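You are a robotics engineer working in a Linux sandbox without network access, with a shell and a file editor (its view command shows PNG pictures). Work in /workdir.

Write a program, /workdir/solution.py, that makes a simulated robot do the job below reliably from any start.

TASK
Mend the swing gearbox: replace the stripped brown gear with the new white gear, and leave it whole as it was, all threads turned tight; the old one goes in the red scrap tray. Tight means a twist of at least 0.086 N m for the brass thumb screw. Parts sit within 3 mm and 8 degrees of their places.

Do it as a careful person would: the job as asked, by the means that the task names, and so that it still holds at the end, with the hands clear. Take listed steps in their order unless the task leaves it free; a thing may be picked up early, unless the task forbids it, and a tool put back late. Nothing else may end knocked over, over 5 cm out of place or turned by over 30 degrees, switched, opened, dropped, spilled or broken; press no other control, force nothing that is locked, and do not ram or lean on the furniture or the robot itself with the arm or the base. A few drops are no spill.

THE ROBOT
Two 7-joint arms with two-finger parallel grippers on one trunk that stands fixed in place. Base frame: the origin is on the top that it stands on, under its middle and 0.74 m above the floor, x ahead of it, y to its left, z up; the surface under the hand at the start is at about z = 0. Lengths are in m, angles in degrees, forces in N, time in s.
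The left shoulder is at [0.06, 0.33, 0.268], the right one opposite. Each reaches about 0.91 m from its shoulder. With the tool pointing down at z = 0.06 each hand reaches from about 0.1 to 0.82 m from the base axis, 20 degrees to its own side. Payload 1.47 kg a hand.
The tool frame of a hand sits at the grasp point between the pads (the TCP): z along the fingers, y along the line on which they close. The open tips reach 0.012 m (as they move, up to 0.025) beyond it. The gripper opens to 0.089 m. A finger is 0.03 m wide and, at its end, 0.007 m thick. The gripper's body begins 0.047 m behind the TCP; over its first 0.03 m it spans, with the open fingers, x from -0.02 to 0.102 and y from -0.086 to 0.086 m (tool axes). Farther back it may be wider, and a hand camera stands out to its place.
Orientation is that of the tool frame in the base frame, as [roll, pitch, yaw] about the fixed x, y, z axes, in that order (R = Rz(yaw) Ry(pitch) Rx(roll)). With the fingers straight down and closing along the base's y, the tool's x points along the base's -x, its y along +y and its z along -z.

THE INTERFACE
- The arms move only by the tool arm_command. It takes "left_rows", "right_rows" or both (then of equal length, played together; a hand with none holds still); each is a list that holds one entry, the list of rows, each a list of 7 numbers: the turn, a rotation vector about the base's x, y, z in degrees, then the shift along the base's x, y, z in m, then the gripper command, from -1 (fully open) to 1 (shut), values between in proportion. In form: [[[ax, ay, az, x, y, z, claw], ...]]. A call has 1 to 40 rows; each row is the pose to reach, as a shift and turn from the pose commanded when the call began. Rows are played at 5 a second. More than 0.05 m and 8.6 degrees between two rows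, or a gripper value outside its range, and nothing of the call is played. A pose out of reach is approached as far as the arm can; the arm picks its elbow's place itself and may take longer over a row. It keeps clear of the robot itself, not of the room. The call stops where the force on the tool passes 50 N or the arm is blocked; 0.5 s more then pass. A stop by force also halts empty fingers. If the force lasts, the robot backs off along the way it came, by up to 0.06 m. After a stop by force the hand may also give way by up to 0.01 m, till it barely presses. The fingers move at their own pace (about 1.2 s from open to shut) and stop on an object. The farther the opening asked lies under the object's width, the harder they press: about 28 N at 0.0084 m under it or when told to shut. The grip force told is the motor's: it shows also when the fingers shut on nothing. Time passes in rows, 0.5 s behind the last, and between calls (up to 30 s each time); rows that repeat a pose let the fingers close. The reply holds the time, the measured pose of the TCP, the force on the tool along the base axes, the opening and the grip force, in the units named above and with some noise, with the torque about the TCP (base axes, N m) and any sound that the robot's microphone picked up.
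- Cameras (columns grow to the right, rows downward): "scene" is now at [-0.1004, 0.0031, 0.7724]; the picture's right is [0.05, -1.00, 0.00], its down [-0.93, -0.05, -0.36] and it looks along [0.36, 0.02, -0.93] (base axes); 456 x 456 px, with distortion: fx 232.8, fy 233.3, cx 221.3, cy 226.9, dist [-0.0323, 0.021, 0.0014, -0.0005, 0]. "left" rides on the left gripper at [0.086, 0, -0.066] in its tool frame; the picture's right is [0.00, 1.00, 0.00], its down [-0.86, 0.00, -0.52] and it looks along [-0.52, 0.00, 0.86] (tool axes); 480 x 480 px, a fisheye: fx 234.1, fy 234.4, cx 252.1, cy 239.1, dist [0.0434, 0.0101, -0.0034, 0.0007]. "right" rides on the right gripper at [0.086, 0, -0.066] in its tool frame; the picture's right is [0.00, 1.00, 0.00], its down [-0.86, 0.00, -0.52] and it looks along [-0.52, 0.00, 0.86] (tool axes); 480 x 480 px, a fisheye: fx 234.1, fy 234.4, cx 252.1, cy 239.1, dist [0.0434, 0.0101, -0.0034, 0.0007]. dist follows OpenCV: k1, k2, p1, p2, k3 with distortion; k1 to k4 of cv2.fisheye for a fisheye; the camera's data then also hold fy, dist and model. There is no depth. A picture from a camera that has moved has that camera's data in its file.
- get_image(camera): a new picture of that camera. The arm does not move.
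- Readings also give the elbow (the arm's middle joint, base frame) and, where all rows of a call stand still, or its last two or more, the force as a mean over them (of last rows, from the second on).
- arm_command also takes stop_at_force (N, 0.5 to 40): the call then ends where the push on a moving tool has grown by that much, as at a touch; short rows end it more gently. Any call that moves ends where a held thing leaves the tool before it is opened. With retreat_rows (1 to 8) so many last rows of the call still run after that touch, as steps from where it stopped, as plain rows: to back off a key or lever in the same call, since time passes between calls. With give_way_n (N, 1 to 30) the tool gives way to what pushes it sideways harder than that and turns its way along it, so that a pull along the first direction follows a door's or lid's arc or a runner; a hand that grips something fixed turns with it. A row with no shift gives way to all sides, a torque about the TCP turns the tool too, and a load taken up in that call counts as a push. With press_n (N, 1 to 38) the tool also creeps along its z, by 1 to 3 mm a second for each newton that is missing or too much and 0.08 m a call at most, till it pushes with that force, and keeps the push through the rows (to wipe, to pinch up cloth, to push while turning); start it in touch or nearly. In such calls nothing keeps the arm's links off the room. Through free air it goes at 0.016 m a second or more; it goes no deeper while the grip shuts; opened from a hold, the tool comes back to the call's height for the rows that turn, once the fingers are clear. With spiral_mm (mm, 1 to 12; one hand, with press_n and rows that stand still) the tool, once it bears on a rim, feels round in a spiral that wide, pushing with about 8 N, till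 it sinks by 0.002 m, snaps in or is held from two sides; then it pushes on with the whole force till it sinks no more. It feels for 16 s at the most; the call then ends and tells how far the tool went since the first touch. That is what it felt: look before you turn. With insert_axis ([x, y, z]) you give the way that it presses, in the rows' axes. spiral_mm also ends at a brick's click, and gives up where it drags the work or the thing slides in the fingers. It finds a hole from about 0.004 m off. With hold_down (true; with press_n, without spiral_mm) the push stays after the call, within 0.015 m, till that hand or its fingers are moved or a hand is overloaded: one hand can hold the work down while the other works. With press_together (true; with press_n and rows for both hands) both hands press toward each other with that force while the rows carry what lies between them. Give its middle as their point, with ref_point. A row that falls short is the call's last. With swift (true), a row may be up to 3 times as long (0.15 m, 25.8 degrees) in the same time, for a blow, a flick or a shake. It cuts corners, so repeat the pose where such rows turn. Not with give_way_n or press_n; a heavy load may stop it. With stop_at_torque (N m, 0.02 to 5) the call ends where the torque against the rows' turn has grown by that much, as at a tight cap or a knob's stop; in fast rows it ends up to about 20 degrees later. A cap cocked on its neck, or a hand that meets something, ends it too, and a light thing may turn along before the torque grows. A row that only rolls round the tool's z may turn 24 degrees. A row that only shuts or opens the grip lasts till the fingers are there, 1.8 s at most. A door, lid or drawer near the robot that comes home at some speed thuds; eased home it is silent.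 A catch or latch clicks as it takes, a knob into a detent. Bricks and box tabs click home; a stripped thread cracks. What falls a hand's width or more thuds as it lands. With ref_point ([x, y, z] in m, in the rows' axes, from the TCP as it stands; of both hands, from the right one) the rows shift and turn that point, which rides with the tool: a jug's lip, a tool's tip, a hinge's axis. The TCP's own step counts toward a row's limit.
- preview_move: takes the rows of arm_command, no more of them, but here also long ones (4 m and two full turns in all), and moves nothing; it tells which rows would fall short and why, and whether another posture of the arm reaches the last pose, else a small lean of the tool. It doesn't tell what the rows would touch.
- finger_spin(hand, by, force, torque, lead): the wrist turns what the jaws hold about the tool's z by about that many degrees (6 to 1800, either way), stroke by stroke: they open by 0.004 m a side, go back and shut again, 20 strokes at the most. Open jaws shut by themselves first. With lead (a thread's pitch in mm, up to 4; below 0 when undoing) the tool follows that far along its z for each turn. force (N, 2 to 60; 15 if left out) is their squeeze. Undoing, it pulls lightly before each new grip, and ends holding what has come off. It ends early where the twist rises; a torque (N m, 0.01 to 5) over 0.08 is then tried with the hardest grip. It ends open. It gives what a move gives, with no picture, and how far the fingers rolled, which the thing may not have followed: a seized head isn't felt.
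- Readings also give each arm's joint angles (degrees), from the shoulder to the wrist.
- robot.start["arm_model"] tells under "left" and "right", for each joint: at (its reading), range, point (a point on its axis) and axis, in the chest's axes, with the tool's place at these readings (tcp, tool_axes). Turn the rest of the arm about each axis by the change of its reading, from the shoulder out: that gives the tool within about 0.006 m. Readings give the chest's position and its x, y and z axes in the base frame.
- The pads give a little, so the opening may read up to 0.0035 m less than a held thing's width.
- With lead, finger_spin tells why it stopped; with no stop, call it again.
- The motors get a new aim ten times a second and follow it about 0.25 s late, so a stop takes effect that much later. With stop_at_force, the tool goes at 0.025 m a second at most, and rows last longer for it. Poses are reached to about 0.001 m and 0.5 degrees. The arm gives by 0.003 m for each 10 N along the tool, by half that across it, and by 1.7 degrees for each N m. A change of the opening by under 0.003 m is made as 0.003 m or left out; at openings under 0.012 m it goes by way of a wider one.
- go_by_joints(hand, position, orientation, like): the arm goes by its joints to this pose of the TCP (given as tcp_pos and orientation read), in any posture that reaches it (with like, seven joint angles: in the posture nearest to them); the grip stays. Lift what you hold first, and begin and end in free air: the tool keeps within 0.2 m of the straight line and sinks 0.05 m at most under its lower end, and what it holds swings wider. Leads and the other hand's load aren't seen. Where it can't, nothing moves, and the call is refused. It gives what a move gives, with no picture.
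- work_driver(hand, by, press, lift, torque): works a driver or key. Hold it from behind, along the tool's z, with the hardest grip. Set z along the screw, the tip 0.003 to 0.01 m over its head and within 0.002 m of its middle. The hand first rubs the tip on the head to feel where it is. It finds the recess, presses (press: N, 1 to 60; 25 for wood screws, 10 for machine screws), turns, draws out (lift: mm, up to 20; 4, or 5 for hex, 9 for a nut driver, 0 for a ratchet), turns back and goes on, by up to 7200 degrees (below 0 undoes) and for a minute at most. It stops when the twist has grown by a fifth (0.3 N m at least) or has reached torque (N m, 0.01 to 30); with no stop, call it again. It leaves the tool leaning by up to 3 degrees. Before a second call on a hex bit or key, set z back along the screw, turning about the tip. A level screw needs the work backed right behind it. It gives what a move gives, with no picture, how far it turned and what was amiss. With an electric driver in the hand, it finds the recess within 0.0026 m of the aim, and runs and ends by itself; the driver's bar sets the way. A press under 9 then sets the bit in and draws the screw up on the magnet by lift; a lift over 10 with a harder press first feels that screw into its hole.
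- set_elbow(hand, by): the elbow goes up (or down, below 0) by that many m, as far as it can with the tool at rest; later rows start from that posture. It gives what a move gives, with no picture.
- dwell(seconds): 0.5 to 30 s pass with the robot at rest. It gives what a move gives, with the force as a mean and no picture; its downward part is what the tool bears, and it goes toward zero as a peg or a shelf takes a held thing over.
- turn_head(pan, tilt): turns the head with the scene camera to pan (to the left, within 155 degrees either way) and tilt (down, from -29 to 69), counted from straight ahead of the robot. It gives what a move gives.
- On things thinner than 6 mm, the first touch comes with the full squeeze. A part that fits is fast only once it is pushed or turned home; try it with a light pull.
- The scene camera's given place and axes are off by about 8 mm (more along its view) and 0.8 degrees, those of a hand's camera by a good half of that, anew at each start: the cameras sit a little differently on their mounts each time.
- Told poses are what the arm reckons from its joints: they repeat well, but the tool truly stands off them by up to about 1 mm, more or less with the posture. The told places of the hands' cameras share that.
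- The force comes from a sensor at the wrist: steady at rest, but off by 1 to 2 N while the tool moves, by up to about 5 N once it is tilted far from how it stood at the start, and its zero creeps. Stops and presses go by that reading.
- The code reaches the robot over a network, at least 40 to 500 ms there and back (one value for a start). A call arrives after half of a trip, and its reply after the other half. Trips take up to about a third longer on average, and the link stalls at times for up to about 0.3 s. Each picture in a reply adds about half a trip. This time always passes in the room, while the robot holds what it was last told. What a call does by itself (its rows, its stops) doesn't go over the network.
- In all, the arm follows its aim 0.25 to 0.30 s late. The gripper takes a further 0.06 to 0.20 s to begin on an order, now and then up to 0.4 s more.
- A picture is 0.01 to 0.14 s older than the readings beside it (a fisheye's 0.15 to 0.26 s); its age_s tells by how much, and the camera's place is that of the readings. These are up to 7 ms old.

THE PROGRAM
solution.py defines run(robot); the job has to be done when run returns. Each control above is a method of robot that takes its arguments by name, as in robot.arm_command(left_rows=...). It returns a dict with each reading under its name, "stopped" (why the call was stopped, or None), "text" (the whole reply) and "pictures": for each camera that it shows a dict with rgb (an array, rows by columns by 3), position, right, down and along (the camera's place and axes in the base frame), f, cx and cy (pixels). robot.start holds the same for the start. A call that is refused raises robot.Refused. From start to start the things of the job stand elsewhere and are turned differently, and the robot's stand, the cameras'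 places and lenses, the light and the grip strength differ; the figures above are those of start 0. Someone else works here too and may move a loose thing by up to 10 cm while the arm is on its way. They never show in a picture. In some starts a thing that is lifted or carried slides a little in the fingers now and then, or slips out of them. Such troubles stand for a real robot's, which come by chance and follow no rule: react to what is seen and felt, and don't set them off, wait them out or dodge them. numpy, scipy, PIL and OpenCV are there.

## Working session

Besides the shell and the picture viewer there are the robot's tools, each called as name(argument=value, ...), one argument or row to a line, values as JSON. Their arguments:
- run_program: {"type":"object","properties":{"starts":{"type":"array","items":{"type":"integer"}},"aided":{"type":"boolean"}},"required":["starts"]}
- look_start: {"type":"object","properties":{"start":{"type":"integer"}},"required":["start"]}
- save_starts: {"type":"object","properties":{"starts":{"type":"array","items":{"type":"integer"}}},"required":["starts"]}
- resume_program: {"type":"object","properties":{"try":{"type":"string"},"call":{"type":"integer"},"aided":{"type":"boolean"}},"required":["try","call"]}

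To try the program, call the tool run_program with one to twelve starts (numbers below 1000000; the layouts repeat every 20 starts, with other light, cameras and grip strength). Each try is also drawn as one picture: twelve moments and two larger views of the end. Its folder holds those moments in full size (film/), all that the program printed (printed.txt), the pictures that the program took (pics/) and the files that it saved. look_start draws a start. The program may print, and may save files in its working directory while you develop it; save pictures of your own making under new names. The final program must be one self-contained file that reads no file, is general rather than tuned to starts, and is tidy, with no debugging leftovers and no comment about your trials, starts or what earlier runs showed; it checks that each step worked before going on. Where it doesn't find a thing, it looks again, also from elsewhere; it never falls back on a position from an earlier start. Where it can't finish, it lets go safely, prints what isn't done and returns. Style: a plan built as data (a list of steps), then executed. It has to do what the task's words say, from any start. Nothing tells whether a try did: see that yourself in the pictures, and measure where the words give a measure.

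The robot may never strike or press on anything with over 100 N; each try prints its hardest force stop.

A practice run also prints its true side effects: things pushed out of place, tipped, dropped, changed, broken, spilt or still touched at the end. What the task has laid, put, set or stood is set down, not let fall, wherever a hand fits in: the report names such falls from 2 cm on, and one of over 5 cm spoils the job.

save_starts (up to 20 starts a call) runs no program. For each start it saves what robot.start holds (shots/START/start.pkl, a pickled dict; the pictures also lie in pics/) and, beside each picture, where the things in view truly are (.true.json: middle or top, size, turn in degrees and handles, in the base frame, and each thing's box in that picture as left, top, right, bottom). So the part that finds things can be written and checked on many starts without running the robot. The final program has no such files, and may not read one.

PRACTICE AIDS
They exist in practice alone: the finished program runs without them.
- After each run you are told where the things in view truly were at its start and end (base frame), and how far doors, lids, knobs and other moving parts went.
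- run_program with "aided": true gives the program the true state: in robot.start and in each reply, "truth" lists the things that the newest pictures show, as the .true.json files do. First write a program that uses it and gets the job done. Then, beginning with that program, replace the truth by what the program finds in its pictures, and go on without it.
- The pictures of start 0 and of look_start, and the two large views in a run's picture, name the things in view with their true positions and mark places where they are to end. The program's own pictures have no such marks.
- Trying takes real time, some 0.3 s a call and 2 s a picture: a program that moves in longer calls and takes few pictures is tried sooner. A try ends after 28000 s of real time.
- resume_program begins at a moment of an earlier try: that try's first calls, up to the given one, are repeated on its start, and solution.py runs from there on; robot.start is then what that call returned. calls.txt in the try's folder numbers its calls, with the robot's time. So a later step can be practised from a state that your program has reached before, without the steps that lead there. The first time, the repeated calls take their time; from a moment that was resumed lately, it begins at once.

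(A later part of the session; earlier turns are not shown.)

```bash
cd /workdir; cat src/40_arm.py src/50_planner.py
```

```text
# ---------------------------------------------------------------------------- the arm

HOME = np.array([0.3, -0.2, 0.27, -90.0, 0.0])
HOME_JOINTS = [28, -40, 0, 145, 0, 70, -60]
LEFT_PARK = np.array([0.22, 0.5, 0.35])


def within_reach(stance):
    """The stance with its yaw counted within the wrist's range, or None if the arm can't take it."""
    wrist = carried(tool(stance), [0, 0, -0.247]) - SHOULDER
    middle = np.degrees(np.arctan2(wrist[1], wrist[0])) - 180
    off = wrapped(stance[3] - middle)
    return facing(stance, middle + off) if 0.175 < np.linalg.norm(wrist) < 0.68 and abs(off) < 155 else None


class Arm:
    """The right arm, moved from stance to stance."""

    def __init__(self, robot):
        self.robot, self.reply = robot, robot.start
        self.mount = inverse(self.pose) @ camera_pose(robot.start["pictures"]["right"])
        self.camera_error = np.eye(4)
        self.opening = WIDEST
        self.sounds = ""
        self.aim = HOME
        self._take_stock()

    @property
    def pose(self):
        pose = shift(*self.reply["right_tcp_pos"])
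        pose[:3, :3] = Rotation.from_euler("xyz", self.reply["right_orientation"], degrees=True).as_matrix()
        return pose

    @property
    def width(self):
        return self.reply["right_grip_width"]

    def _call(self, name, **arguments):
        self.reply = getattr(self.robot, name)(**arguments)
        self.sounds += str(self.reply.get("heard") or "")

    def _take_stock(self):
        """Counts on from where the tool is measured to be."""
        self.commanded = self.pose
        yaw = self.aim[3] + wrapped(heading(self.pose @ turn(z=90)) - 90 - self.aim[3])
        self.aim = np.array([*self.pose[:3, 3], yaw, self.aim[4]])

    def _rows(self, stances, openings):
        rows, last = [], np.zeros(3)
        for stance, opening in zip(stances, openings):
            short = turn_between(self.commanded, tool(stance))
            long = short * (1 - 360 / max(np.linalg.norm(short), 1e-9))
            last = short if np.linalg.norm(short - last) < np.linalg.norm(long - last) else long
            rows.append(np.r_[last, stance[:3] - self.commanded[:3, 3], 1 - 2 * opening / WIDEST].tolist())
        return [rows]

    def make_ready(self):
        """Parks the left hand and brings the right one over the bench."""
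        way = between(np.zeros(5), np.r_[LEFT_PARK - self.reply["left_tcp_pos"], 0, 0], 0.03)
        self._call("arm_command", left_rows=[[[0, 0, 0, *step[:3].tolist(), -1] for step in way]])
        angles = Rotation.from_matrix(tool(HOME)[:3, :3]).as_euler("xyz", degrees=True)
        self._call("go_by_joints", hand="right", position=HOME[:3].tolist(), orientation=angles.tolist(), like=HOME_JOINTS)
        self.aim = HOME
        self._take_stock()

    def look(self):
        picture = self.robot.get_image(camera="right")["pictures"]["right"]
        return View(picture, self.width, self.mount, self.camera_error)

    def can_follow(self, corners):
        """Whether the robot reckons that it reaches all these stances in turn."""
        way = [stance for a, b in zip([self.aim, *corners], corners) for stance in between(a, b, 0.3, 80)]
        reply = self.robot.preview_move(right_rows=self._rows(way, [self.opening] * len(way)))
        return "every row is in reach" in reply["text"]

    def play(self, stances, openings=None, **options):
        """One call through these stances. Tells whether it was stopped."""
        openings = openings or [self.opening] * len(stances)
        self._call("arm_command", right_rows=self._rows(stances, openings), **options)
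        self.aim, self.commanded, self.opening = stances[-1], tool(stances[-1]), openings[-1]
        if self.reply["stopped"] or "press_n" in options:
            self._take_stock()
        return bool(self.reply["stopped"])

    def go(self, stance, step=0.03, **options):
        """A straight move through free air. What it falls short by is made up for in the next one."""
        way = between(self.aim, stance, step)
        if any(self.play(way[first:first + 20], **options) for first in range(0, len(way), 20)):
            return True
        short = np.clip((self.pose[:3, 3] - stance[:3]) / 2, -0.0007, 0.0007)
        self.commanded = shift(*self.pose[:3, 3] - short - stance[:3]) @ tool(stance)
        self.commanded[:3, :3] = (turn(*turn_between(tool(stance), self.pose) / 2) @ tool(stance))[:3, :3]
        return False

    def is_at(self, stance, within):
        turned = np.linalg.norm(turn_between(self.pose, tool(stance)))
        return turned < 3 and np.linalg.norm(self.pose[:3, 3] - stance[:3]) < within

    def settle(self, stance):
        for _ in range(4):
            if np.allclose(self.aim, stance) and apart(self.pose, tool(stance)) < 0.0003 or self.go(stance, 0.005):
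                return

    def lower(self, stance, step=0.002, force=3):
        """Feels its way down to a stance. Tells whether something bore it up on the way."""
        stopped_at = np.inf
        while self.go(stance, step, stop_at_force=force):
            if stopped_at - self.aim[2] < 0.0007:
                return True
            stopped_at, step = self.aim[2], 0.001
        return False

    def is_held_down(self):
        """A light pull on what the fingers hold. If it gives, the hand stays up."""
        start, height = self.aim, self.pose[2, 3]
        self.play(between(start, raised(start, 0.004), 0.001), stop_at_force=5)
        if self.pose[2, 3] - height > 0.0025:
            return False
        self.play([start])
        return True

    def set_fingers(self, opening):
        self._call("arm_command", right_rows=[[[0, 0, 0, 0, 0, 0, 1 - 2 * opening / WIDEST]] * 2])
        self.opening = opening
        if self.reply["stopped"]:
            self._take_stock()

    def press(self, force, rows=2, **options):
        """Presses straight down where it stands."""
        self._take_stock()
        self.commanded = tool(self.aim)
        self.play([self.aim] * rows, press_n=force, **options)

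    def twist(self, torque):
        """Turns the screw between the fingers on with the hardest grip. Tells whether the twist rose to the torque."""
        self._call("finger_spin", hand="right", by=90, force=60, torque=torque, lead=1000 * PITCH)
        self._take_stock()
        self.opening = self.width
        return "rose to the torque" in self.reply["text"]


# ---------------------------------------------------------------------------- choosing grips, places and ways

HOVER = 0.05          # above a grip, for the last look
CLEARANCE = 0.015     # around the hand and its load on the way
LOWEST_WAY = 0.05     # over all loose things, wherever they are
SWINGS = sorted(range(-165, 181, 15), key=abs)
TILTS = (0, -8, 8, -15, 15, -25, 25, 32, -35, -45, -52, -58)

# The leans at which a part may be let go, for each kind of goal.
LEANS = {"seat": (0,), "block": (0,), "mat": (0, 10, 20), "tray": (0, 90, 109, 180),
         "side": (67, 90, 100, 110), "upturned": (180,)}


@dataclass
class Grip:
    part: Thing
    hold: Hold
    stance: np.ndarray        # at which the part is taken
    held: np.ndarray          # the part's pose in the tool frame
    seems: np.ndarray = None  # how far off that the camera shows it

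    def _fit(self, view, placed, start, spread, reaches):
        hand = view.to_camera @ view.tool
        return fit_outline([view], lambda values, _: [(self.part.kind.shape, hand @ placed(values))], start, spread, reaches)

    def _spun(self, angle):
        return self.held @ turn(z=0 if self.part.kind.round else angle)

    def close_at(self, pose):
        """Takes in the tool's true pose as the fingers close. Only across the pads do they centre the part."""
        middle = [0, 0, self.hold.height]
        off = carried(inverse(pose) @ self.part.pose, middle) - carried(self.held, middle)
        self.held = shift(off[0], 0, off[2]) @ self.held

    def memorise(self, view):
        """Notes how the part shows between the fingers before it is lifted."""
        reaches = (4, 3, 2, 1.5, 1, 1) if self.part.kind.round else (10, 7, 5, 3, 2, 1, 1)
        fit = self._fit(view, lambda values: shift(*values[:2]) @ self._spun(values[2]), np.zeros(3), (0.001, 0.0005, 3), reaches)
        self.seems, self.held = shift(*fit.values[:2]), self._spun(fit.values[2])

    def update(self, view):
        """Sees whether the part has since slid, tipped or spun in the fingers."""
        kind, pivot = self.part.kind, shift(z=tip_reach(self.hold.width) - self.hold.depth)

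        def slid(values):
            return pivot @ turn(y=values[1]) @ inverse(pivot) @ shift(z=values[0]) @ self._spun(values[2])

        def first_look(values):
            pose = view.to_camera @ view.tool @ self.seems @ slid(values)
            outline = view.contour([(kind.shape, pose)])[0]
            if len(outline) < 20:
                return 0.0
            gap, weight = nearest_edges(view, *view.normals(outline, pose), 2)
            return float(np.mean(weight / (1 + (gap / 1.5) ** 2)))

        def refined(start, doubt):
            reaches = (3, 2, 1.5, 1, 1) if kind.round else (7, 5, 3, 2, 1, 1)
            fit = self._fit(view, lambda values: self.seems @ slid(values), start, (0.002, 2 if start[1] else 0.01, 3), reaches)
            return fit.support + colour_share(view, kind, view.tool @ self.seems @ slid(fit.values)) - doubt, fit.values

        fits = [refined(np.zeros(3), 0)]
        for pitches, doubt in (((0,), 0.1), ((-32, -24, -16, -8, 8, 16, 24, 32), 0.3)):
            starts = [(0.001 * slide, pitch, 0) for slide in range(-10, 16) for pitch in pitches]
            fits += [refined(start, doubt) for start in sorted(starts, key=first_look)[-3:]]
        merit, values = max(fits, key=lambda fit: fit[0])
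        if merit > 0.7:
            self.held = slid(values * (abs(values[0]) > 0.0006, 1, 1))


@dataclass
class Place:
    stance: np.ndarray    # at which the part is let go
    entry: float          # how far above that the part is free of shaft or hole

    @property
    def hover(self):
        return raised(self.stance, self.entry + CLEARANCE)


def lowest(bodies):
    return min(shape.points(pose)[:, 2].min() for shape, pose in bodies)


def hand_at(stance, opening, grip=None):
    """The bodies of the hand and of what it holds."""
    pose = tool(stance)
    if grip is None:
        return [(hand_shape(opening, True), pose)]
    return [(hand_shape(grip.hold.width, True), pose), (grip.part.kind.shape, pose @ grip.held)]


def grip_on(part, hold, yaw, tilt=0.0, aside=0.0):
    """The grip with the hold this far aside of the pads' middle. The pads square the part's axis to their faces."""
    depth = min(hold.depth, 0.008 - 0.38 * abs(aside))
    pinch = shift(aside, 0, tip_reach(hold.width) - depth)
    stance = np.r_[carried(part.pose, [0, 0, hold.height]) - (tool([0, 0, 0, yaw, tilt]) @ pinch)[:3, 3], yaw, tilt]
    held = inverse(tool(stance)) @ part.pose
    squared = turn(*np.degrees(np.cross(held[:3, 2], held[:3, 2] * (1, 0, 1))))
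    return Grip(part, hold, stance, pinch @ squared @ inverse(pinch) @ held)


class Planner:
    """Finds stances that the arm can take and that leave room to everything on the bench."""

    def __init__(self, bench, arm):
        self.bench, self.arm = bench, arm

    @property
    def usual_yaw(self):
        """The fingers close along the line of the screws and the camera rides over the motor."""
        return heading(self.bench.gearbox) - 90

    def is_free(self, stance, opening, grip=None):
        bodies, reached = hand_at(stance, opening, grip), within_reach(stance)
        return (reached is not None and abs(reached[3] - stance[3]) < 1 and lowest(bodies) > LOWEST_WAY
                and self.bench.room(bodies) > CLEARANCE)

    def way(self, start, end, opening, grip=None):
        """The corners of the lowest clear way up, across and down; by the middle of the bench if need be."""
        detour = [facing(HOME, np.clip(stance[3], -300, 0)) for stance in (start, end)]
        for stances in ([start, end], [start, *detour, end]):
            for height in np.arange(max(start[2], end[2]), 0.36, 0.015):
                corners = [raised(stance, height - stance[2]) for stance in stances]
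                steps = [step for a, b in zip(corners, corners[1:]) for step in between(a, b, 0.015, 12)]
                if all(self.is_free(step, opening, grip) for step in [corners[0], *steps[::-1]]):
                    return [*corners, end]
        return None

    def _has_room(self, stance, opening, part, margin):
        return all(self.bench.room(hand_at(raised(stance, by), opening), but=[part]) > margin for by in (0, 0.02, HOVER))

    def grips(self, part):
        """All grips on a part that suit its own shape and clear the ground, the plainest first."""
        kind, pose = part.kind, part.pose
        slant = np.hypot(*pose[:2, 2])
        first = heading(pose @ turn(y=-90)) if slant > 0.1 else self.usual_yaw if kind.round else heading(pose) - 90
        yaws = [first + swing for swing in SWINGS if slant * abs(np.sin(np.radians(swing))) < 0.2]
        for tilt, hold in product(TILTS[:1] if part.nest == "seat" else TILTS, kind.holds):
            for aside in np.array([0, 0.005, 0.008, 0.0105]) * (np.sign(tilt) or 1):
                def suits(grip):
                    hand = hand_at(grip.stance, hold.width + 0.002)
                    return lowest(hand) > 0.001 and gap_between(hand[0], part.body) > -0.0003
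                grips = [grip_on(part, hold, yaw, tilt, aside) for yaw in (yaws[:1] if part.nest == "seat" else yaws)]
                grips = [grip for grip in grips if within_reach(grip.stance) is not None and suits(grip)]
                for grip in grips:
                    grip.stance = within_reach(grip.stance)
                yield from grips
                if grips:
                    break

    def choose_grip(self, part, goal):
        """A grip and where it can take the part: to the goal, or to a stop where it can be gripped better."""
        for stop in dict.fromkeys([goal, "block" if part.kind is SCREW else "mat", "side", "upturned"]):
            targets = self._targets(part, stop)
            for margin in (0.005, 0.001):
                for grip in self.grips(part):
                    if not self._tilts(grip, stop) or not self._has_room(grip.stance, grip.hold.opening, part, margin):
                        continue
                    place = next(self._places(grip, stop, targets), None)
                    there = place and self.way(self.arm.aim, raised(grip.stance, HOVER), grip.hold.opening)
                    if there and self.arm.can_follow([*there, grip.stance]):
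                        return grip, stop
        raise Mishap("the hand can't get at it")

    def choose_place(self, grip, goal):
        for place in self._places(grip, goal, self._targets(grip.part, goal)):
            there = self.way(self.arm.aim, place.hover, 0, grip)
            if there and self.arm.can_follow([*there, place.stance]):
                return place
        return None

    def _targets(self, part, goal):
        """Where the part may stand for this goal, each with the height of the way in."""
        bench = self.bench
        if goal == "seat":
            pose = bench.seat_of(part) @ shift(z=part.rise)
            return [(pose[:3, 3], (COVER_TOP if part.kind is SCREW else SHAFT_TOP) - pose[2, 3])]
        if goal == "block":
            others = [screw.pose for screw in bench.screws if screw is not part and screw.nest == "block"]
            holes = [hole for hole in bench.holes() if all(apart(hole, other) > 0.01 for other in others)]
            return [(hole[:3, 3], BLOCK.height - hole[2, 3]) for hole in holes]
        if goal == "tray":
            return [(carried(bench.tray.pose, [x, 0, 0.004]), 0.0) for x in (0, -0.015, 0.015)]
        return [(np.append(spot, 0), 0.0) for spot in bench.bare_spots(part)]

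    @staticmethod
    def _tilts(grip, goal):
        """The tilts of the tool at which the part may be let go."""
        kind = grip.part.kind
        upright = np.degrees(np.arctan2(grip.held[0, 2], grip.held[2, 2])) + 180
        if goal == "seat":
            return [wrapped(upright)] if grip.hold is kind.holds[0] and abs(wrapped(upright)) < 17 else []
        leans = [angle for angle in LEANS[goal] if goal != "mat" or angle <= kind.rights_itself]
        tilts = [wrapped(upright + sign * angle) for angle in leans for sign in ((1, -1) if angle % 180 else (1,))]
        return [tilt for tilt in tilts if min(TILTS) - 1 < tilt < max(TILTS) + 1]

    def _places(self, grip, goal, targets):
        part = grip.part
        for tilt, swing in product(self._tilts(grip, goal), SWINGS if part.kind.round or goal != "seat" else (0,)):
            yaw = self.usual_yaw + swing
            if not part.kind.round:
                yaw = heading(self.bench.gearbox) - heading(tool([0, 0, 0, 0, tilt]) @ grip.held) + swing
            hand, load = hand_at([0, 0, 0, yaw, tilt], 0, grip)
            foot = load[1][:3, 3]
            if goal not in ("seat", "block"):
                foot = np.append(part.kind.middle(load[1])[:2], lowest([hand, load]))
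                if lowest([load]) - foot[2] > 0.005:
                    continue
            for target, entry in targets:
                stance = within_reach(np.r_[target - foot, yaw, tilt])
                if stance is not None and self._has_room(stance, grip.hold.opening, part, 0.001 if entry else 0.005):
                    yield Place(stance, entry)

    def lookouts(self, thing, opening, grip):
        """Stances from which to look for a thing: around its last place first, then all over the bench."""
        last = (self.bench.gearbox if thing.pose is None else thing.pose)[:2, 3]
        others = sorted(product((0.2, 0.36), np.arange(-0.48, 0.3, 0.14)), key=lambda spot: np.linalg.norm(last - spot))
        sides = (0, 90, -90, 45, -45, 180)
        for spot, swings in [(last, sides), (last, sides[1:]), (last, sides[2:]), *((spot, sides) for spot in others)]:
            stances = (within_reach(np.r_[carried(shift(*spot) @ turn(z=yaw), [0.05, 0, height]), yaw, 0])
                       for yaw in np.add(self.usual_yaw, swings) for height in (0.13, 0.17, 0.22))
            yield from islice((stance for stance in stances if stance is not None and self.is_free(stance, opening, grip)), 1)

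    def side_views(self, part, opening):
        """Stances close over a part, from which the camera looks at it from different sides."""
        for swing in (0, 90, -90, 180, 45, -45, 135, -135):
            stances = (within_reach(np.r_[part.kind.middle(part.pose) + (0, 0, height), self.usual_yaw + swing, 0])
                       for height in (0.07, 0.1, 0.13, 0.16))
            yield from islice((stance for stance in stances if stance is not None and self.is_free(stance, opening)), 1)

    def stroke(self, stance, screw):
        """The least and the greatest yaw between which the hand can turn a screw."""
        def is_open(yaw):
            reached = within_reach(facing(stance, yaw))
            hand = hand_at(facing(stance, yaw), SCREW.holds[0].width)
            return reached is not None and abs(reached[3] - yaw) < 1 and self.bench.room(hand, but=[screw]) > 0.002
        high = stance[3] + 5 * sum(1 for _ in takewhile(is_open, stance[3] + np.arange(5, 111, 5)))
        low = stance[3] - 5 * sum(1 for _ in takewhile(is_open, np.arange(stance[3] - 5, high - 155, -5)))
        if high - low < 30:
            raise Trouble(f"there is no room to turn the {screw.name}")
        return low, high
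```

```bash
cd /workdir; cat src/60_mender.py src/70_plan.py
```

```text
# ---------------------------------------------------------------------------- the work

TRIES = 8
LOOKING = 0.05  # an opening at which the fingers hide little
TIGHT = 0.15    # N m, well over the 0.086 that is asked for
SURVEY = [HOME + (0, y, 0, 0, 0) for y in (0, 0.2, 0.4)]
SURVEY_FURTHER = [np.array([0.34, y, 0.29, yaw, 0]) for y, yaw in ((0.1, 0), (-0.12, -5), (-0.4, -60))]
CLOSE_LOOKS = ((-135, 0.02), (-90, 0), (-90, 0.06), (-45, 0.02), (-10, 0), (-10, 0.05))  # yaw, and how far ahead


class Mender:
    """The skills that the plan is made of. Each one checks its outcome, and tries again or raises Trouble."""

    def __init__(self, robot):
        self.arm, self.bench = Arm(robot), Bench()
        self.planner = Planner(self.bench, self.arm)
        self.grip = None

    # -- moving and looking

    def move(self, stance, step=0.03):
        stopped = self.arm.go(stance, step)
        self.check_load()
        if stopped or not self.arm.is_at(stance, 0.02):
            raise Mishap("the arm fell short")

    def check_load(self):
        if self.grip and self.arm.width < self.grip.hold.width - 0.003:
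            self.let_go_of("loose")
            raise Mishap("it slipped out of the fingers")

    def let_go_of(self, nest):
        part = self.grip.part
        part.pose, part.nest, self.grip = self.arm.pose @ self.grip.held, nest, None

    def travel(self, stance, opening=None):
        """Goes to a stance over everything that is in the way."""
        arm = self.arm
        opening = arm.opening if opening is None else opening
        corners = [stance]
        if np.linalg.norm((stance - arm.aim)[:2]) > 0.01 or np.linalg.norm((stance - arm.aim)[3:]) > 10:
            corners = self.planner.way(arm.aim, stance, max(opening, arm.width), self.grip)
        if corners is None:
            raise Mishap("there is no clear way")
        for corner in corners:
            upright = np.allclose(corner[[0, 1, 3, 4]], arm.aim[[0, 1, 3, 4]])
            if corner is not corners[0] or len(corners) == 1:
                arm.opening = opening
            if not np.allclose(corner, arm.aim) or corner is stance and abs(arm.width - opening) > 0.003 and not self.grip:
                self.move(corner, 0.008 if upright and self.grip else 0.025)

    def spot(self, thing, view):
        """Looks for a thing in a view and notes where it is. A screw may have been moved along with its block."""
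        seen = self.bench.find(thing, view)
        if seen is None and thing.kind is SCREW and self.spot(self.bench.block, view):
            seen = self.bench.find(thing, view)
        if seen is not None:
            self.bench.note(thing, seen)
        return seen is not None

    def views_from(self, stances, opening):
        """Goes to each of these stances that can be reached, and gives the view from there."""
        for stance in stances:
            way = self.planner.way(self.arm.aim, stance, opening, self.grip)
            if way and self.arm.can_follow(way):
                self.travel(stance, opening)
                yield self.arm.look()

    def seek(self, thing):
        opening = 0 if self.grip else LOOKING
        for view in self.views_from(self.planner.lookouts(thing, opening, self.grip), opening):
            if self.spot(thing, view) and (self.grip or thing.is_plain or self.examine(thing)):
                return
        raise Trouble(f"the {thing.name} is nowhere to be seen")

    def examine(self, part):
        """Measures a part that doesn't plainly stand on the mat. False if it turns out not to be there."""
        views = list(islice(self.views_from(self.planner.side_views(part, LOOKING), LOOKING), 3))
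        seen = self.bench.find_fallen(part, views) if len(views) > 1 else None
        if seen is None:
            part.missed_at += (part.pose,)
        else:
            self.bench.note(part, seen)
        return seen is not None

    def locate(self, part):
        """Looks for a part from here, and from elsewhere if need be. Tells whether the one look was enough."""
        if not self.spot(part, self.arm.look()):
            print(f"The {part.name} isn't where it was. Looking for it.")
            part.missed_at += (part.pose,)
        elif part.is_plain:
            return True
        self.seek(part)
        return False

    def survey(self):
        """Finds the gearbox, measures it and the camera's seat from all sides, then finds the loose things."""
        arm, bench = self.arm, self.bench
        arm.make_ready()
        views = []
        for stances in (SURVEY, SURVEY_FURTHER):
            for stance in stances:
                self.move(stance)
                views.append(arm.look())
            if bench.find_gearbox(views) and self.measure(views):
                break
        else:
            raise Trouble("the gearbox is nowhere to be seen")
        for thing in (bench.block, bench.tray, bench.new_gear):
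            sightings = [seen for seen in (bench.find(thing, view) for view in views) if seen is not None]
            if sightings:
                bench.note(thing, max(sightings, key=lambda seen: seen.merit))
            else:
                self.seek(thing)
        bench.map_out(views)

    def measure(self, views):
        """Adds close views of the gearbox, and tells whether its model fits them."""
        arm, bench = self.arm, self.bench
        bench.map_out(views)
        near = []
        for yaw, ahead in CLOSE_LOOKS:
            stance = within_reach(np.r_[carried(shift(*bench.gearbox[:2, 3]) @ turn(z=yaw), [ahead, 0, 0.15]), yaw, 0])
            if stance is not None and self.planner.is_free(stance, WIDEST):
                self.travel(stance, WIDEST)
                near.append(arm.look())
        error, support = bench.measure_gearbox(near) if len(near) > 2 and bench.find_gearbox(near) else (None, 0)
        if support < 0.55:
            self.travel(HOME)
            return False
        arm.camera_error = error
        views += near
        for view in views:
            view.correct(error)
        return True

    # -- taking and putting

    def bring(self, part, goal):
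        """Brings a part to its seat, the screw block, the scrap tray or a bare spot of the mat."""
        for _ in range(TRIES):
            try:
                if goal == "seat" and part.kind is SCREW and self.grip is None:
                    self.square_cover()
                stop = self.take(part, goal) if self.grip is None else goal
                if not self.put(stop) and not self.set_aside():
                    raise Trouble(f"there is nowhere to set the {part.name} down")
                self.locate(part)
            except Mishap as mishap:
                print(f"The {part.name}: {mishap}. Trying again.")
                self.move(raised(self.arm.aim, 0.02), 0.005)
                if self.grip is None:
                    self.seek(part)
            if self.bench.is_at(part, goal):
                return
        raise Trouble(f"the {part.name} didn't get there in {TRIES} tries")

    def take(self, part, goal):
        """Picks a part up. Tells where it can be taken with that grip."""
        grip, stop = self.planner.choose_grip(part, goal)
        for _ in range(4):
            self.travel(raised(grip.stance, HOVER), grip.hold.opening)
            expected = part.pose
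            in_sight = self.locate(part)
            grip, stop = self.planner.choose_grip(part, goal)
            if in_sight and apart(expected, part.pose) < 0.008:
                break
        else:
            raise Mishap("it doesn't show from close by")
        part.missed_at = ()
        self.reach_for(grip)
        if part.firm and part.kind is SCREW:
            self.unscrew(grip)
        else:
            self.close_on(grip)
        grip.memorise(self.arm.look())
        self.grip, part.nest, self.arm.sounds = grip, "hand", ""
        if part.firm:
            self.pull_off(part)
        elif 5 < lean(part.pose) < 45:
            self.move(self.arm.aim + np.r_[0.012 * part.pose[:3, 2], 0, 0], 0.003)
        return stop

    def reach_for(self, grip):
        """Brings the open fingers down on both sides of a part."""
        self.travel(raised(grip.stance, HOVER), grip.hold.opening)
        if not self.arm.lower(grip.stance, 0.004, 4):
            self.arm.settle(grip.stance)
        elif self.arm.aim[2] - grip.stance[2] > 0.0025:
            raise Mishap("the fingers came down on something")

    def close_on(self, grip):
        self.arm.set_fingers(0)
        self.check_hold(grip)
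        grip.close_at(self.arm.pose)

    def check_hold(self, grip):
        if not -0.0025 < self.arm.width - grip.hold.width < 0.002:
            self.arm.set_fingers(max(grip.hold.opening, self.arm.width + 0.006))
            raise Mishap("the fingers didn't close on it")

    def pull_off(self, part):
        start = self.arm.aim
        self.arm.play(between(start, raised(start, 0.018), 0.001))
        self.check_load()
        if self.arm.pose[2, 3] - start[2] < 0.012:
            self.arm.play([start])
            self.arm.set_fingers(self.grip.hold.opening)
            self.let_go_of("seat")
            raise Mishap("it didn't come off")
        part.firm = False

    def put(self, goal):
        """Sets the load down at a goal and lifts the hand off it. False if it didn't go in and is still held."""
        arm, bench, grip = self.arm, self.bench, self.grip
        part, holder = grip.part, {"block": bench.block, "tray": bench.tray}.get(goal)
        for _ in range(3):
            if holder:
                self.seek(holder)
            place = self.planner.choose_place(grip, goal)
            if place is None:
                return False
            self.travel(place.hover)
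            view = arm.look()
            grip.update(view)
            if holder and not bench.follow(holder, view, (part.kind.shape, view.tool @ grip.held)):
                print(f"The {holder.name} isn't where it was. Looking for it.")
                continue
            place = self.planner.choose_place(grip, goal)
            if place is None:
                return False
            if self.sink(place):
                self.let_go_of(goal if goal in ("seat", "block") else "loose")
                arm.set_fingers(grip.hold.opening)
                self.move(raised(arm.aim, HOVER), 0.01)
                return True
            print(f"The {part.name} didn't go down into its place. Trying again.")
            if not holder and goal != "seat":
                bench.avoid(tool(place.stance))
            self.move(raised(arm.aim, max(place.hover[2] - arm.aim[2], 0.005)), 0.004)
        return False

    def set_aside(self):
        goals = ("block" if self.grip.part.kind is SCREW else "mat", "side", "upturned")
        return any(self.put(goal) for goal in goals)

    def sink(self, place):
        """Lowers the load till it bears, and feels for the shaft or hole if that is too early. Tells whether it is down."""
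        arm, depth = self.arm, place.stance[2]
        self.travel(raised(place.stance, place.entry + 0.006))
        if place.entry:
            arm.settle(arm.aim)
        bears = arm.lower(raised(place.stance, -0.008))
        self.check_load()
        if bears and place.entry and arm.aim[2] - depth > 0.0018:
            arm.press(6, spiral_mm=3, insert_axis=[0, 0, -1])
            self.check_load()
            bears = arm.lower(raised(arm.aim, depth - 0.008 - arm.aim[2]))
            self.check_load()
        return bears and arm.aim[2] - depth < (0.0025 if place.entry else 0.008)

    # -- the cover, the screws and the knob

    def square_cover(self):
        """Turns the cover on the shaft till its holes lie over the threads, unless a screw keeps it there."""
        arm, bench, cover = self.arm, self.bench, self.bench.cover
        if any(screw.nest == "seat" for screw in bench.screws):
            return
        for _ in range(4):
            grip = grip_on(cover, COVER.holds[0], self.planner.usual_yaw)
            self.travel(raised(grip.stance, HOVER), grip.hold.opening)
            if not self.spot(cover, arm.look()) or cover.nest != "seat":
                raise Trouble("the cover isn't on the gearbox")
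            off = wrapped(heading(cover.pose) - heading(bench.gearbox))
            if abs(off) < 0.8:
                return
            self.reach_for(grip)
            self.close_on(grip)
            arm.play(between(arm.aim, facing(arm.aim, arm.aim[3] - off), 1, 2))
            arm.set_fingers(grip.hold.opening)
        self.move(raised(arm.aim, HOVER), 0.01)

    def turn_screw(self, grip, start, end, pace=22, **options):
        """One stroke: grips the screw afresh at one yaw and turns it to another, following its thread.

        On the way in it leans on the screw a little. Tells whether the stroke was stopped.
        """
        arm, screw = self.arm, grip.part
        stance = grip_on(screw, grip.hold, start).stance
        way = [arm.aim, *between(arm.aim, stance, 0.003, 22), stance, stance]
        arm.play(way, [grip.hold.opening] * (len(way) - 1) + [0])
        self.check_hold(grip)
        grip.close_at(arm.pose)
        push = 0.001 * (end < start)
        goal = raised(facing(stance, end), PITCH * (end - start) / 360)
        stopped = arm.play(between(raised(stance, -push), raised(goal, -push), 1, pace), **options)
        height = screw.pose[2, 3] + PITCH * (arm.aim[3] - start) / 360
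        seat = self.bench.seat_of(screw)
        screw.pose = seat @ shift(z=np.clip(height - seat[2, 3], 0, screw.rise))
        return stopped

    def height_of(self, part):
        return part.pose[2, 3] - self.bench.seat_of(part)[2, 3]

    def unscrew(self, grip):
        """Turns a screw out till a light pull lifts it."""
        screw = grip.part
        low, high = self.planner.stroke(grip.stance, screw)
        for _ in range(int(360 * (THREAD_TURNS + 4) / (high - low))):
            self.turn_screw(grip, low, high)
            height = self.arm.pose[2, 3]
            if self.height_of(screw) > screw.rise - 0.5 * PITCH and not self.arm.is_held_down():
                self.check_hold(grip)
                screw.pose, screw.firm = shift(z=self.arm.pose[2, 3] - height) @ screw.pose, False
                return
        self.arm.set_fingers(grip.hold.opening)
        raise Mishap("it didn't come off its thread")

    def start_thread(self, screw):
        """Turns a screw in by a turn or so, till it withstands a light pull."""
        grip = grip_on(screw, SCREW.holds[0], self.planner.usual_yaw)
        low, high = self.planner.stroke(grip.stance, screw)
        self.reach_for(grip)
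        for _ in range(3):
            for _ in range(int(np.ceil(400 / (high - low)))):
                self.turn_screw(grip, high, low)
            self.arm.play([raised(self.arm.aim, 0.001)])
            screw.firm = self.arm.is_held_down()
            if screw.firm:
                break
            self.arm.lower(raised(self.arm.aim, -0.008))
            screw.pose = self.bench.seat_of(screw) @ shift(z=screw.rise)
        self.arm.set_fingers(grip.hold.opening)
        self.move(raised(self.arm.aim, HOVER), 0.01)
        if not screw.firm:
            raise Trouble(f"the {screw.name} doesn't catch its thread")

    def tighten(self, screw):
        """Turns a screw down till it bears on the cover, then twists it tight and looks that it is down."""
        arm = self.arm
        for _ in range(3):
            grip = grip_on(screw, SCREW.holds[0], self.planner.usual_yaw)
            low, high = self.planner.stroke(grip.stance, screw)
            self.reach_for(grip)
            while self.height_of(screw) > 1.2 * PITCH:
                if self.turn_screw(grip, high, low):
                    break
            for _ in range(int(3 * 360 / (high - low))):
                if self.turn_screw(grip, high, low, 10, stop_at_torque=0.08):
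                    break
            tight = False
            for _ in range(4):
                arm.set_fingers(grip.hold.opening)
                self.move(grip_on(screw, grip.hold, high - 20).stance)
                tight = arm.twist(TIGHT)
                if tight:
                    break
            arm.set_fingers(grip.hold.opening)
            self.move(raised(arm.aim, HOVER), 0.01)
            self.travel(raised(grip.stance, HOVER))
            if self.spot(screw, arm.look()) and tight and self.height_of(screw) < 0.0015:
                return
        raise Trouble(f"the {screw.name} doesn't get tight")

    def press_home(self, knob):
        """Presses the knob down with the shut fingertips till it snaps on."""
        arm = self.arm
        top = np.r_[carried(self.bench.seat_of(knob), [0, 0, KNOB.height + tip_reach(0)]), self.planner.usual_yaw, 0]
        self.travel(raised(top, 0.02), 0)
        for force in (25, 38, 38):
            arm.settle(raised(top, 0.008))
            arm.lower(raised(top, -0.004), 0.001)
            arm.press(force, 12)
            self.move(raised(top, 0.02), 0.005)
            knob.firm = "snap" in arm.sounds
            if knob.firm:
                return
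        raise Trouble("the knob doesn't snap on")

    def inspect(self):
        """Looks that the gearbox is whole and that the old gear lies in the tray."""
        bench = self.bench
        for part in (bench.knob, *bench.screws, bench.cover):
            self.locate(part)
            if part.nest != "seat" or self.height_of(part) > 0.002:
                raise Trouble(f"the {part.name} isn't in its place")
        self.seek(bench.old_gear)
        if not bench.is_at(bench.old_gear, "tray"):
            self.bring(bench.old_gear, "tray")

    def stand_clear(self):
        """Sets down what is still held and lifts the hand away."""
        arm = self.arm
        with suppress(Trouble, arm.robot.Refused):
            if self.grip:
                self.set_aside()
        if arm.opening == 0 and arm.width > 0.003:
            arm.lower(raised(arm.aim, -arm.aim[2]), 0.004)
            arm.set_fingers(arm.width + 0.01)
        arm.go(raised(arm.aim, max(HOME[2] - arm.aim[2], 0)), 0.015)


# ---------------------------------------------------------------------------- the plan

def make_plan(bench):
    """The job as a list of steps: what is to be done, the skill that does it, and what that is given."""
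    near, far = bench.screws
    return [
        ("find the gearbox, the screw block, the tray and the white gear", Mender.survey),
        ("pull the knob off", Mender.bring, bench.knob, "mat"),
        ("take the near screw out", Mender.bring, near, "block"),
        ("take the far screw out", Mender.bring, far, "block"),
        ("lift the cover off", Mender.bring, bench.cover, "mat"),
        ("put the brown gear in the scrap tray", Mender.bring, bench.old_gear, "tray"),
        ("fit the white gear", Mender.bring, bench.new_gear, "seat"),
        ("put the cover on", Mender.bring, bench.cover, "seat"),
        ("put the far screw in", Mender.bring, far, "seat"),
        ("start the far screw's thread", Mender.start_thread, far),
        ("put the near screw in", Mender.bring, near, "seat"),
        ("start the near screw's thread", Mender.start_thread, near),
        ("tighten the near screw", Mender.tighten, near),
        ("tighten the far screw", Mender.tighten, far),
        ("put the knob on", Mender.bring, bench.knob, "seat"),
        ("press the knob home", Mender.press_home, bench.knob),
        ("check the work", Mender.inspect),
    ]


def run(robot):
    mender = Mender(robot)
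    plan = make_plan(mender.bench)
    for index, (task, skill, *arguments) in enumerate(plan):
        try:
            skill(mender, *arguments)
        except (Trouble, robot.Refused) as trouble:
            print(f"Stopped: {trouble}.")
            print("Not done: " + "; ".join(step[0] for step in plan[index:]) + ".")
            break
        print(f"Done: {task}.")
    with suppress(robot.Refused):
        mender.stand_clear()
```

```bash
cd /workdir; cat dev/trace.py dev/drops.py dev/dv.py dev/sum.py dev/ed.py dev/build.sh; cat dev/u6.py; ls; ls -d tries/* 2>/dev/null | tail -30
```

```text
# ======================================================================== development trace (not part of the final file)
import pickle as _pickle, time as _time
_S = {"n": 0, "m": None, "truth": []}
_NAMES = {'knob': 'black swing knob', 'cover': 'cream gearbox cover', 'brown gear': 'stripped brown gear', 'white gear': 'white gear',
          'screw block': 'screw block', 'scrap tray': 'red scrap tray', 'near screw': 'brass thumb screw', 'far screw': 'brass thumb screw'}
_LOG = open("trace.txt", "w")
def _log(*a):
    print(*a, file=_LOG, flush=True)
def _r(v, k=1000, d=1):
    return np.round(np.asarray(v, float) * k, d).tolist()
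def _true(thing, pose):
    ts = [t for t in _S["truth"] if t.get("name") == _NAMES[thing.name] and "centre" in t]
    if not ts: return ""
    mid = thing.kind.middle(pose) if thing.kind is not COVER else carried(pose, [0, -0.0133, 0.0085])
    t = min(ts, key=lambda t: np.linalg.norm(np.array(t["centre"]) - mid))
    return f"ERR {_r(mid - t['centre'])} true yaw {t['yaw']} tilt {t['tilt']}"
_call0 = Arm._call
def _call(self, name, **arguments):
    _call0(self, name, **arguments)
    r = self.reply; _S["n"] += 1
    rows = arguments.get("right_rows", [[]])[0]
    opts = {k: v for k, v in arguments.items() if k not in ("right_rows", "left_rows")}
    tail = r["text"].split("head pan")[1].split("\n", 1)[1:] if "head pan" in r["text"] else ""
    _log(f"   [{_S['n']}] t{r['t']} {name} n{len(rows)} {opts if opts else ''} p{_r(r['right_tcp_pos'])} o{r['right_orientation']} F{r['right_wrist_force']} Tz{r['right_wrist_torque'][2]} w{r['right_grip_width']}", " ".join(tail).replace("\n", "; ")[:200])
Arm._call = _call
def _look(self):
    r = self.robot.get_image(camera="right"); _S["n"] += 1
    _S["truth"] = r.get("truth", [])
    m = _S["m"]
    _pickle.dump({**self.reply, **r, "mount": self.mount, "error": self.camera_error, "gearbox": m.bench.gearbox,
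                  "things": [(t.name, t.pose, t.nest) for t in m.bench.things], "held": m.grip and (m.grip.part.name, m.grip.held, m.grip.seems)}, open(f"v{_S['n']:04d}.pkl", "wb"))
    _log(f"   [{_S['n']}] look")
    return View(r["pictures"]["right"], self.width, self.mount, self.camera_error)
Arm.look = _look
_follow0 = Arm.can_follow
def _can_follow(self, corners):
    ok = _follow0(self, corners); _S["n"] += 1
    if not ok: _log(f"   [{_S['n']}] preview FAILS", [_r(c, 1, 3) for c in corners])
    return ok
Arm.can_follow = _can_follow
_find0 = Bench.find
def _find(self, thing, view):
    seen = _find0(self, thing, view)
    _log("  find", thing.name, None if seen is None else f"{seen.nest} merit {seen.merit:.2f} at {_r(seen.pose[:3, 3])} lean {lean(seen.pose):.0f} heading {heading(seen.pose):.1f} {_true(thing, seen.pose)}")
    return seen
Bench.find = _find
def _wrap(cls, name, after):
    old = getattr(cls, name)
    def new(self, *a, **k):
        t = _time.process_time()
        out = old(self, *a, **k)
        _log(f"  {name} ({_time.process_time() - t:.1f}s)", after(self, out, *a))
        return out
    setattr(cls, name, new)
_wrap(Bench, "find_gearbox", lambda s, o, v: o and (_r(s.gearbox[:2, 3]), round(heading(s.gearbox))))
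_wrap(Bench, "measure_gearbox", lambda s, o, v: (len(v), round(o[1], 2), _r(s.gearbox[:2, 3]), round(heading(s.gearbox), 2), _r(o[0][:3, 3]), _true(s.knob, s.knob.pose)))
_wrap(Bench, "find_fallen", lambda s, o, t, v: (t.name, len(v), o and f"merit {o.merit:.2f} at {_r(t.kind.middle(o.pose))} lean {lean(o.pose):.0f} az {heading(o.pose @ turn(y=-90)):.0f} {_true(t, o.pose)}"))
_wrap(Bench, "follow", lambda s, o, t, v, l: (t.name, o, _r(t.pose[:2, 3]), round(heading(t.pose), 1), _true(t, t.pose)))
_wrap(Grip, "memorise", lambda s, o, v: (s.part.name, _r(s.held[:3, 3]), "seems", _r(s.seems[:2, 3]), round(heading(v.tool @ s.held), 1), _true(s.part, v.tool @ s.held)))
_wrap(Grip, "update", lambda s, o, v: (s.part.name, _r(s.held[:3, 3]), "lean", round(lean(v.tool @ s.held), 1), round(heading(v.tool @ s.held), 1), _true(s.part, v.tool @ s.held)))
_wrap(Planner, "choose_grip", lambda s, o, p, g: (p.name, _r(o[0].stance[:3]), _r(o[0].stance[3:], 1), o[0].hold.width, o[1]))
_wrap(Planner, "choose_place", lambda s, o, g, goal: (goal, o and (_r(o.stance[:3]), _r(o.stance[3:], 1))))
_wrap(Planner, "stroke", lambda s, o, *a: o)
_wrap(Mender, "sink", lambda s, o, p: (o, _r(s.arm.aim[:3] - p.stance[:3])))
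_init0 = Mender.__init__
def _init(self, robot):
    _init0(self, robot); _S["m"] = self
Mender.__init__ = _init
_print0 = print
def print(*a, **k):
    if "file" not in k:
        _print0("==", *a, file=_LOG, flush=True)
        if str(a[0]).startswith("Done"):
            return _print0(f"{_S['m'].arm.reply['t']:.0f}", end=" ", flush=True)
    _print0(*a, **k)

# ======================================================================== development: lets things fall on purpose
_D = {"rng": None, "left": None, "carry": None, "step": 0}
_DROP_SHARE = 0.6
_go0 = Arm.go
def _go(self, stance, step=0.03, **options):
    m = _S["m"]
    if _D["rng"] is None:
        _D["rng"] = np.random.default_rng(int(abs(self.robot.start["pictures"]["right"]["f"]) * 1000) + int(_time.time()) % 100000)
    if m.grip is not None and not options and stance[2] > 0.06:
        if _D["carry"] is not m.grip:
            _D["carry"] = m.grip
            fresh = _D.get("last") != _D["step"]
            _D["left"] = _D["rng"].uniform(0.03, 0.3) if fresh and _D["rng"].random() < _DROP_SHARE else np.inf
        length = np.linalg.norm((stance - self.aim)[:3])
        if length > _D["left"]:
            _go0(self, self.aim + (stance - self.aim) * _D["left"] / length, step)
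            part = m.grip.part; at = self.pose @ m.grip.held
            self.set_fingers(m.grip.hold.width + 0.012); self.set_fingers(0)
            r = self.robot.get_image(camera="right"); _S["n"] += 1; _S["truth"] = r.get("truth", [])
            ts = [t for t in _S["truth"] if t.get("name") == _NAMES[part.name] and "centre" in t]
            _log("== DROP", part.name, "from", _r(at[:3, 3], d=0), "rel", _r(at[:3, 3] - m.bench.gearbox[:3, 3], d=0), "->", [(_r(t["centre"], d=0), t["tilt"]) for t in ts])
            _D["left"], _D["last"] = np.inf, _D["step"]
            return True
        _D["left"] -= length
    return _go0(self, stance, step, **options)
Arm.go = _go
_bring0 = Mender.bring
def _bring(self, *a):
    _D["step"] += 1
    return _bring0(self, *a)
Mender.bring = _bring
"""dev helpers: loads src/*.py"""
import glob, pickle, sys, os
_src=''.join(open(f).read() for f in sorted(glob.glob('/workdir/src/*.py')))
exec(compile(_src,'built','exec'))
def rec(s,tag,k=0):
    d=f'/workdir/runs/011_start{s}' if s!=0 else '/workdir/runs/010_start0'
    fs=sorted(glob.glob(f'{d}/[0-9][0-9][0-9]_{tag}.pkl'))
    if len(fs)<=k: return None
    return pickle.load(open(fs[k],'rb'))
def tpose(r):
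    p=shift(*r['right_tcp_pos']); p[:3,:3]=Rotation.from_euler('xyz',r['right_orientation'],degrees=True).as_matrix(); return p
def T(r,n,near=None):
    ts=[t for t in r['truth'] if t['name']==n and 'centre' in t]
    if near is not None: ts.sort(key=lambda t:np.linalg.norm(np.array(t['centre'])-near))
    return ts[0] if ts else None
def save(name, im): cv2.imwrite(name, np.ascontiguousarray(np.clip(im,0,255).astype(np.uint8)[:, :, ::-1]))
def grid(ims, n):
    while len(ims) % n: ims = ims + [np.zeros_like(ims[0])]
    return np.vstack([np.hstack(ims[i:i + n]) for i in range(0, len(ims), n)])
def draw(view, bodies, at=None, half=80, s=3, hand=False, text=None):
    """bodies in the base frame"""
    sc=[(sh,inverse(view.camera)@p) for sh,p in bodies]
    u,v=view.project(at) if at is not None else (half,half)
    M=np.array([[s,0,s*(half-u)],[0,s,s*(half-v)]],float)
    im=cv2.warpAffine(np.clip(view.rgb,0,255).astype(np.uint8),M,(2*half*s,2*half*s),flags=cv2.INTER_CUBIC)
    pts=[view.pixels(carried(p,o[:,:3])) for (sh,p),o in zip(sc,view.contour(sc))]
    if hand: pts.append(view.project(view.hand.points(view.tool)))
    for P in pts:
        for q in P@M[:,:2].T+M[:,2]:
            if np.all(np.abs(q)<5000): cv2.circle(im,(int(round(q[0]*16)),int(round(q[1]*16))),14,(255,0,255),-1,cv2.LINE_AA,4)
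    if text: cv2.putText(im,text,(3,14),0,0.45,(255,255,0),1,cv2.LINE_AA)
    return im
STARTS=(0,2,3,5,6,8,10,18,19)
MOUNT=shift(0.0865,0,-0.0664); MOUNT[:3,:3]=np.array([[0,-0.8551,-0.5185],[1,0,0],[0,-0.5185,0.8551]]); MOUNT[:3,:3]=Rotation.from_matrix(MOUNT[:3,:3]).as_matrix()
def mkview(r,err=np.eye(4)): return View(r['pictures']['right'],r['right_grip_width'],MOUNT,err)
def errpose(v): return shift(*v[:3])@turn(*v[3:6])
def assembled(g): return [(COVER,g@shift(z=0.072)),(KNOB,g@shift(z=0.095)),(SCREW,g@shift(-0.04,0,0.067)),(SCREW,g@shift(0.04,0,0.067))]
NAMES={'knob':'black swing knob','cover':'cream gearbox cover','brown gear':'stripped brown gear','white gear':'white gear','screw block':'screw block','scrap tray':'red scrap tray'}
def true_pose(kind,t):
    p=shift(*t['centre'])@shift(z=-kind.height/2)
    if kind is COVER: return p@turn(z=t['yaw']+90)@shift(y=0.0133)
    return p if kind.round else p@turn(z=t['yaw'])
def vload(run,n):
    r=pickle.load(open(f'/workdir/runs/{run}/v{n:04d}.pkl','rb'))
    return r,View(r['pictures']['right'],r['right_grip_width'],r['mount'],r['error'])
def vlist(run): return [int(os.path.basename(f)[1:5]) for f in sorted(glob.glob(f'/workdir/runs/{run}/v[0-9]*.pkl'))]
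def vbench(r):
    b=Bench(); b.gearbox=r['gearbox']
    for t,(n,p,nest) in zip(b.things,r['things']): t.pose,t.nest=p,nest
    return b
def vstate(run,n):
    """bench (with clutter), planner and view as at call n"""
    ns=vlist(run); r,v=vload(run,n); b=vbench(r)
    first=[k for k in ns if not np.allclose(vload(run,k)[0]['error'],np.eye(4))][0]
    r0=vload(run,first)[0]; b0=vbench(r0); views=[vload(run,k)[1] for k in ns if k<first]
    for w in views: w.correct(r0['error'])
    b0.map_out(views); b.clutter=b0.clutter
    class A:
        aim=np.r_[r['right_tcp_pos'],0,0]
        def can_follow(self,c): return True
    A.aim[3]=heading(tpose(r)@turn(z=90))-90; A.aim=within_reach(A.aim)
    return b,Planner(b,A()),v,r
def named(b,n): return [t for t in b.things if t.name==n][0]
import sys,re,glob
for d in sys.argv[1:]:
  for f in sorted(glob.glob(f'/workdir/runs/{d}*/trace.txt')):
    print('####',f.split('/')[-2]); step=0; n=''; held={}; last={}
    for l in open(f):
        l=l.rstrip().replace('np.float64','')
        m=re.match(r'   \[(\d+)\]',l)
        if m:
            n=m.group(1)
            if re.search(r'spiral|heard: (?!pop|snap)|stopped',l) and not re.search(r'as was asked|torque grew|rose to the torque',l): print(f' s{step}',l[2:260])
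            continue
        if l.startswith('== Done'): step+=1; continue
        show=l.startswith('==') or 'measure_gearbox' in l or 'find_fallen' in l
        e=re.search(r'ERR \[([^\]]*)\]',l)
        if e and step>0 and max(abs(float(x)) for x in e.group(1).split(','))>2: show=True
        m=re.search(r'merit ([\d.]+)',l)
        if m and step>0 and float(m.group(1))<1.6: show=True
        if step>0 and l.endswith('None') or 'False' in l: show=True
        m=re.search(r'sink .*\[([^\]]*)\]',l)
        if m and max(abs(float(x)) for x in m.group(1).split(','))>2: show=True
        m=re.search(r"(memorise|update) \S+ \('([^']*)', \[([^\]]*)\]",l)
        if m:
            z=float(m.group(3).split(',')[2])
            if m.group(1)=='memorise': held[m.group(2)]=z
            elif abs(held[m.group(2)]-z)>1.7: show=True
        m=re.search(r'\(([\d.]+)s\)',l)
        if m and float(m.group(1))>4: show=True
        m=re.search(r"find (.*) (loose|block|seat) merit \S+ at \[([^\]]*)\]",l)
        if m:
            p=[float(x) for x in m.group(3).split(',')]; k=m.group(1)
            if k in last and step>0 and max(abs(a-b) for a,b in zip(p,last[k]))>8: show=True; l+=' MOVED from '+str(last[k])
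            if step>0 or float(l.split('merit ')[1].split()[0])>last.get(k+'m',0): last[k]=p; last[k+'m']=float(l.split('merit ')[1].split()[0])
        m=re.search(r"memorise \S+ \('([^']*)'",l)
        if m: last.pop(m.group(1),None)
        if show: print(f' s{step} [{n}]',l[:230])
    print(' steps done',step)
def sub(f,a,b,n=1):
    f='/workdir/'+f; s=open(f).read(); assert s.count(a)>=1,(f,a); assert n!=1 or s.count(a)==1,(f,a,s.count(a)); open(f,'w').write(s.replace(a,b))
#!/bin/bash
# usage: build.sh [extra dev files...]
cd /workdir; cat src/*.py "$@" > solution.py; python3 -c "import ast;ast.parse(open('/workdir/solution.py').read())"; wc -l solution.py
from dv import *
print(vlist('015_start4')[-12:],vlist('015_start1')[-8:],vlist('015_start2')[-22:])
b,p,v,r=vstate('015_start4',476)
g=b.old_gear; print(g.pose[:3,3],g.nest,p.arm.aim)
for grip in islice(p.grips(g),4):
    print(grip.stance, p._tilts(grip,'tray'), [b.room(hand_at(raised(grip.stance,by),grip.hold.opening),but=[g]) for by in (0,.02,.05)], next(p._places(grip,'tray',p._targets(g,'tray')),None), p.way(p.arm.aim, raised(grip.stance,HOVER),grip.hold.opening))
im=np.dstack([np.clip(b.clutter*255/0.12,0,255)]*3); im[b._footprints(),0]=200
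ims=[cv2.resize(im[::-1,::-1],(747,480))[:,:720]]
for n in (364,368,372):
    r,v=vload('015_start2',n); ims.append(draw(v,[],np.array([.308,-.123,.081]),half=80,s=3))
save('/workdir/v/u6.png',np.hstack(ims))
dev
pics
runs
shots
solution.py
src
start0
v
```

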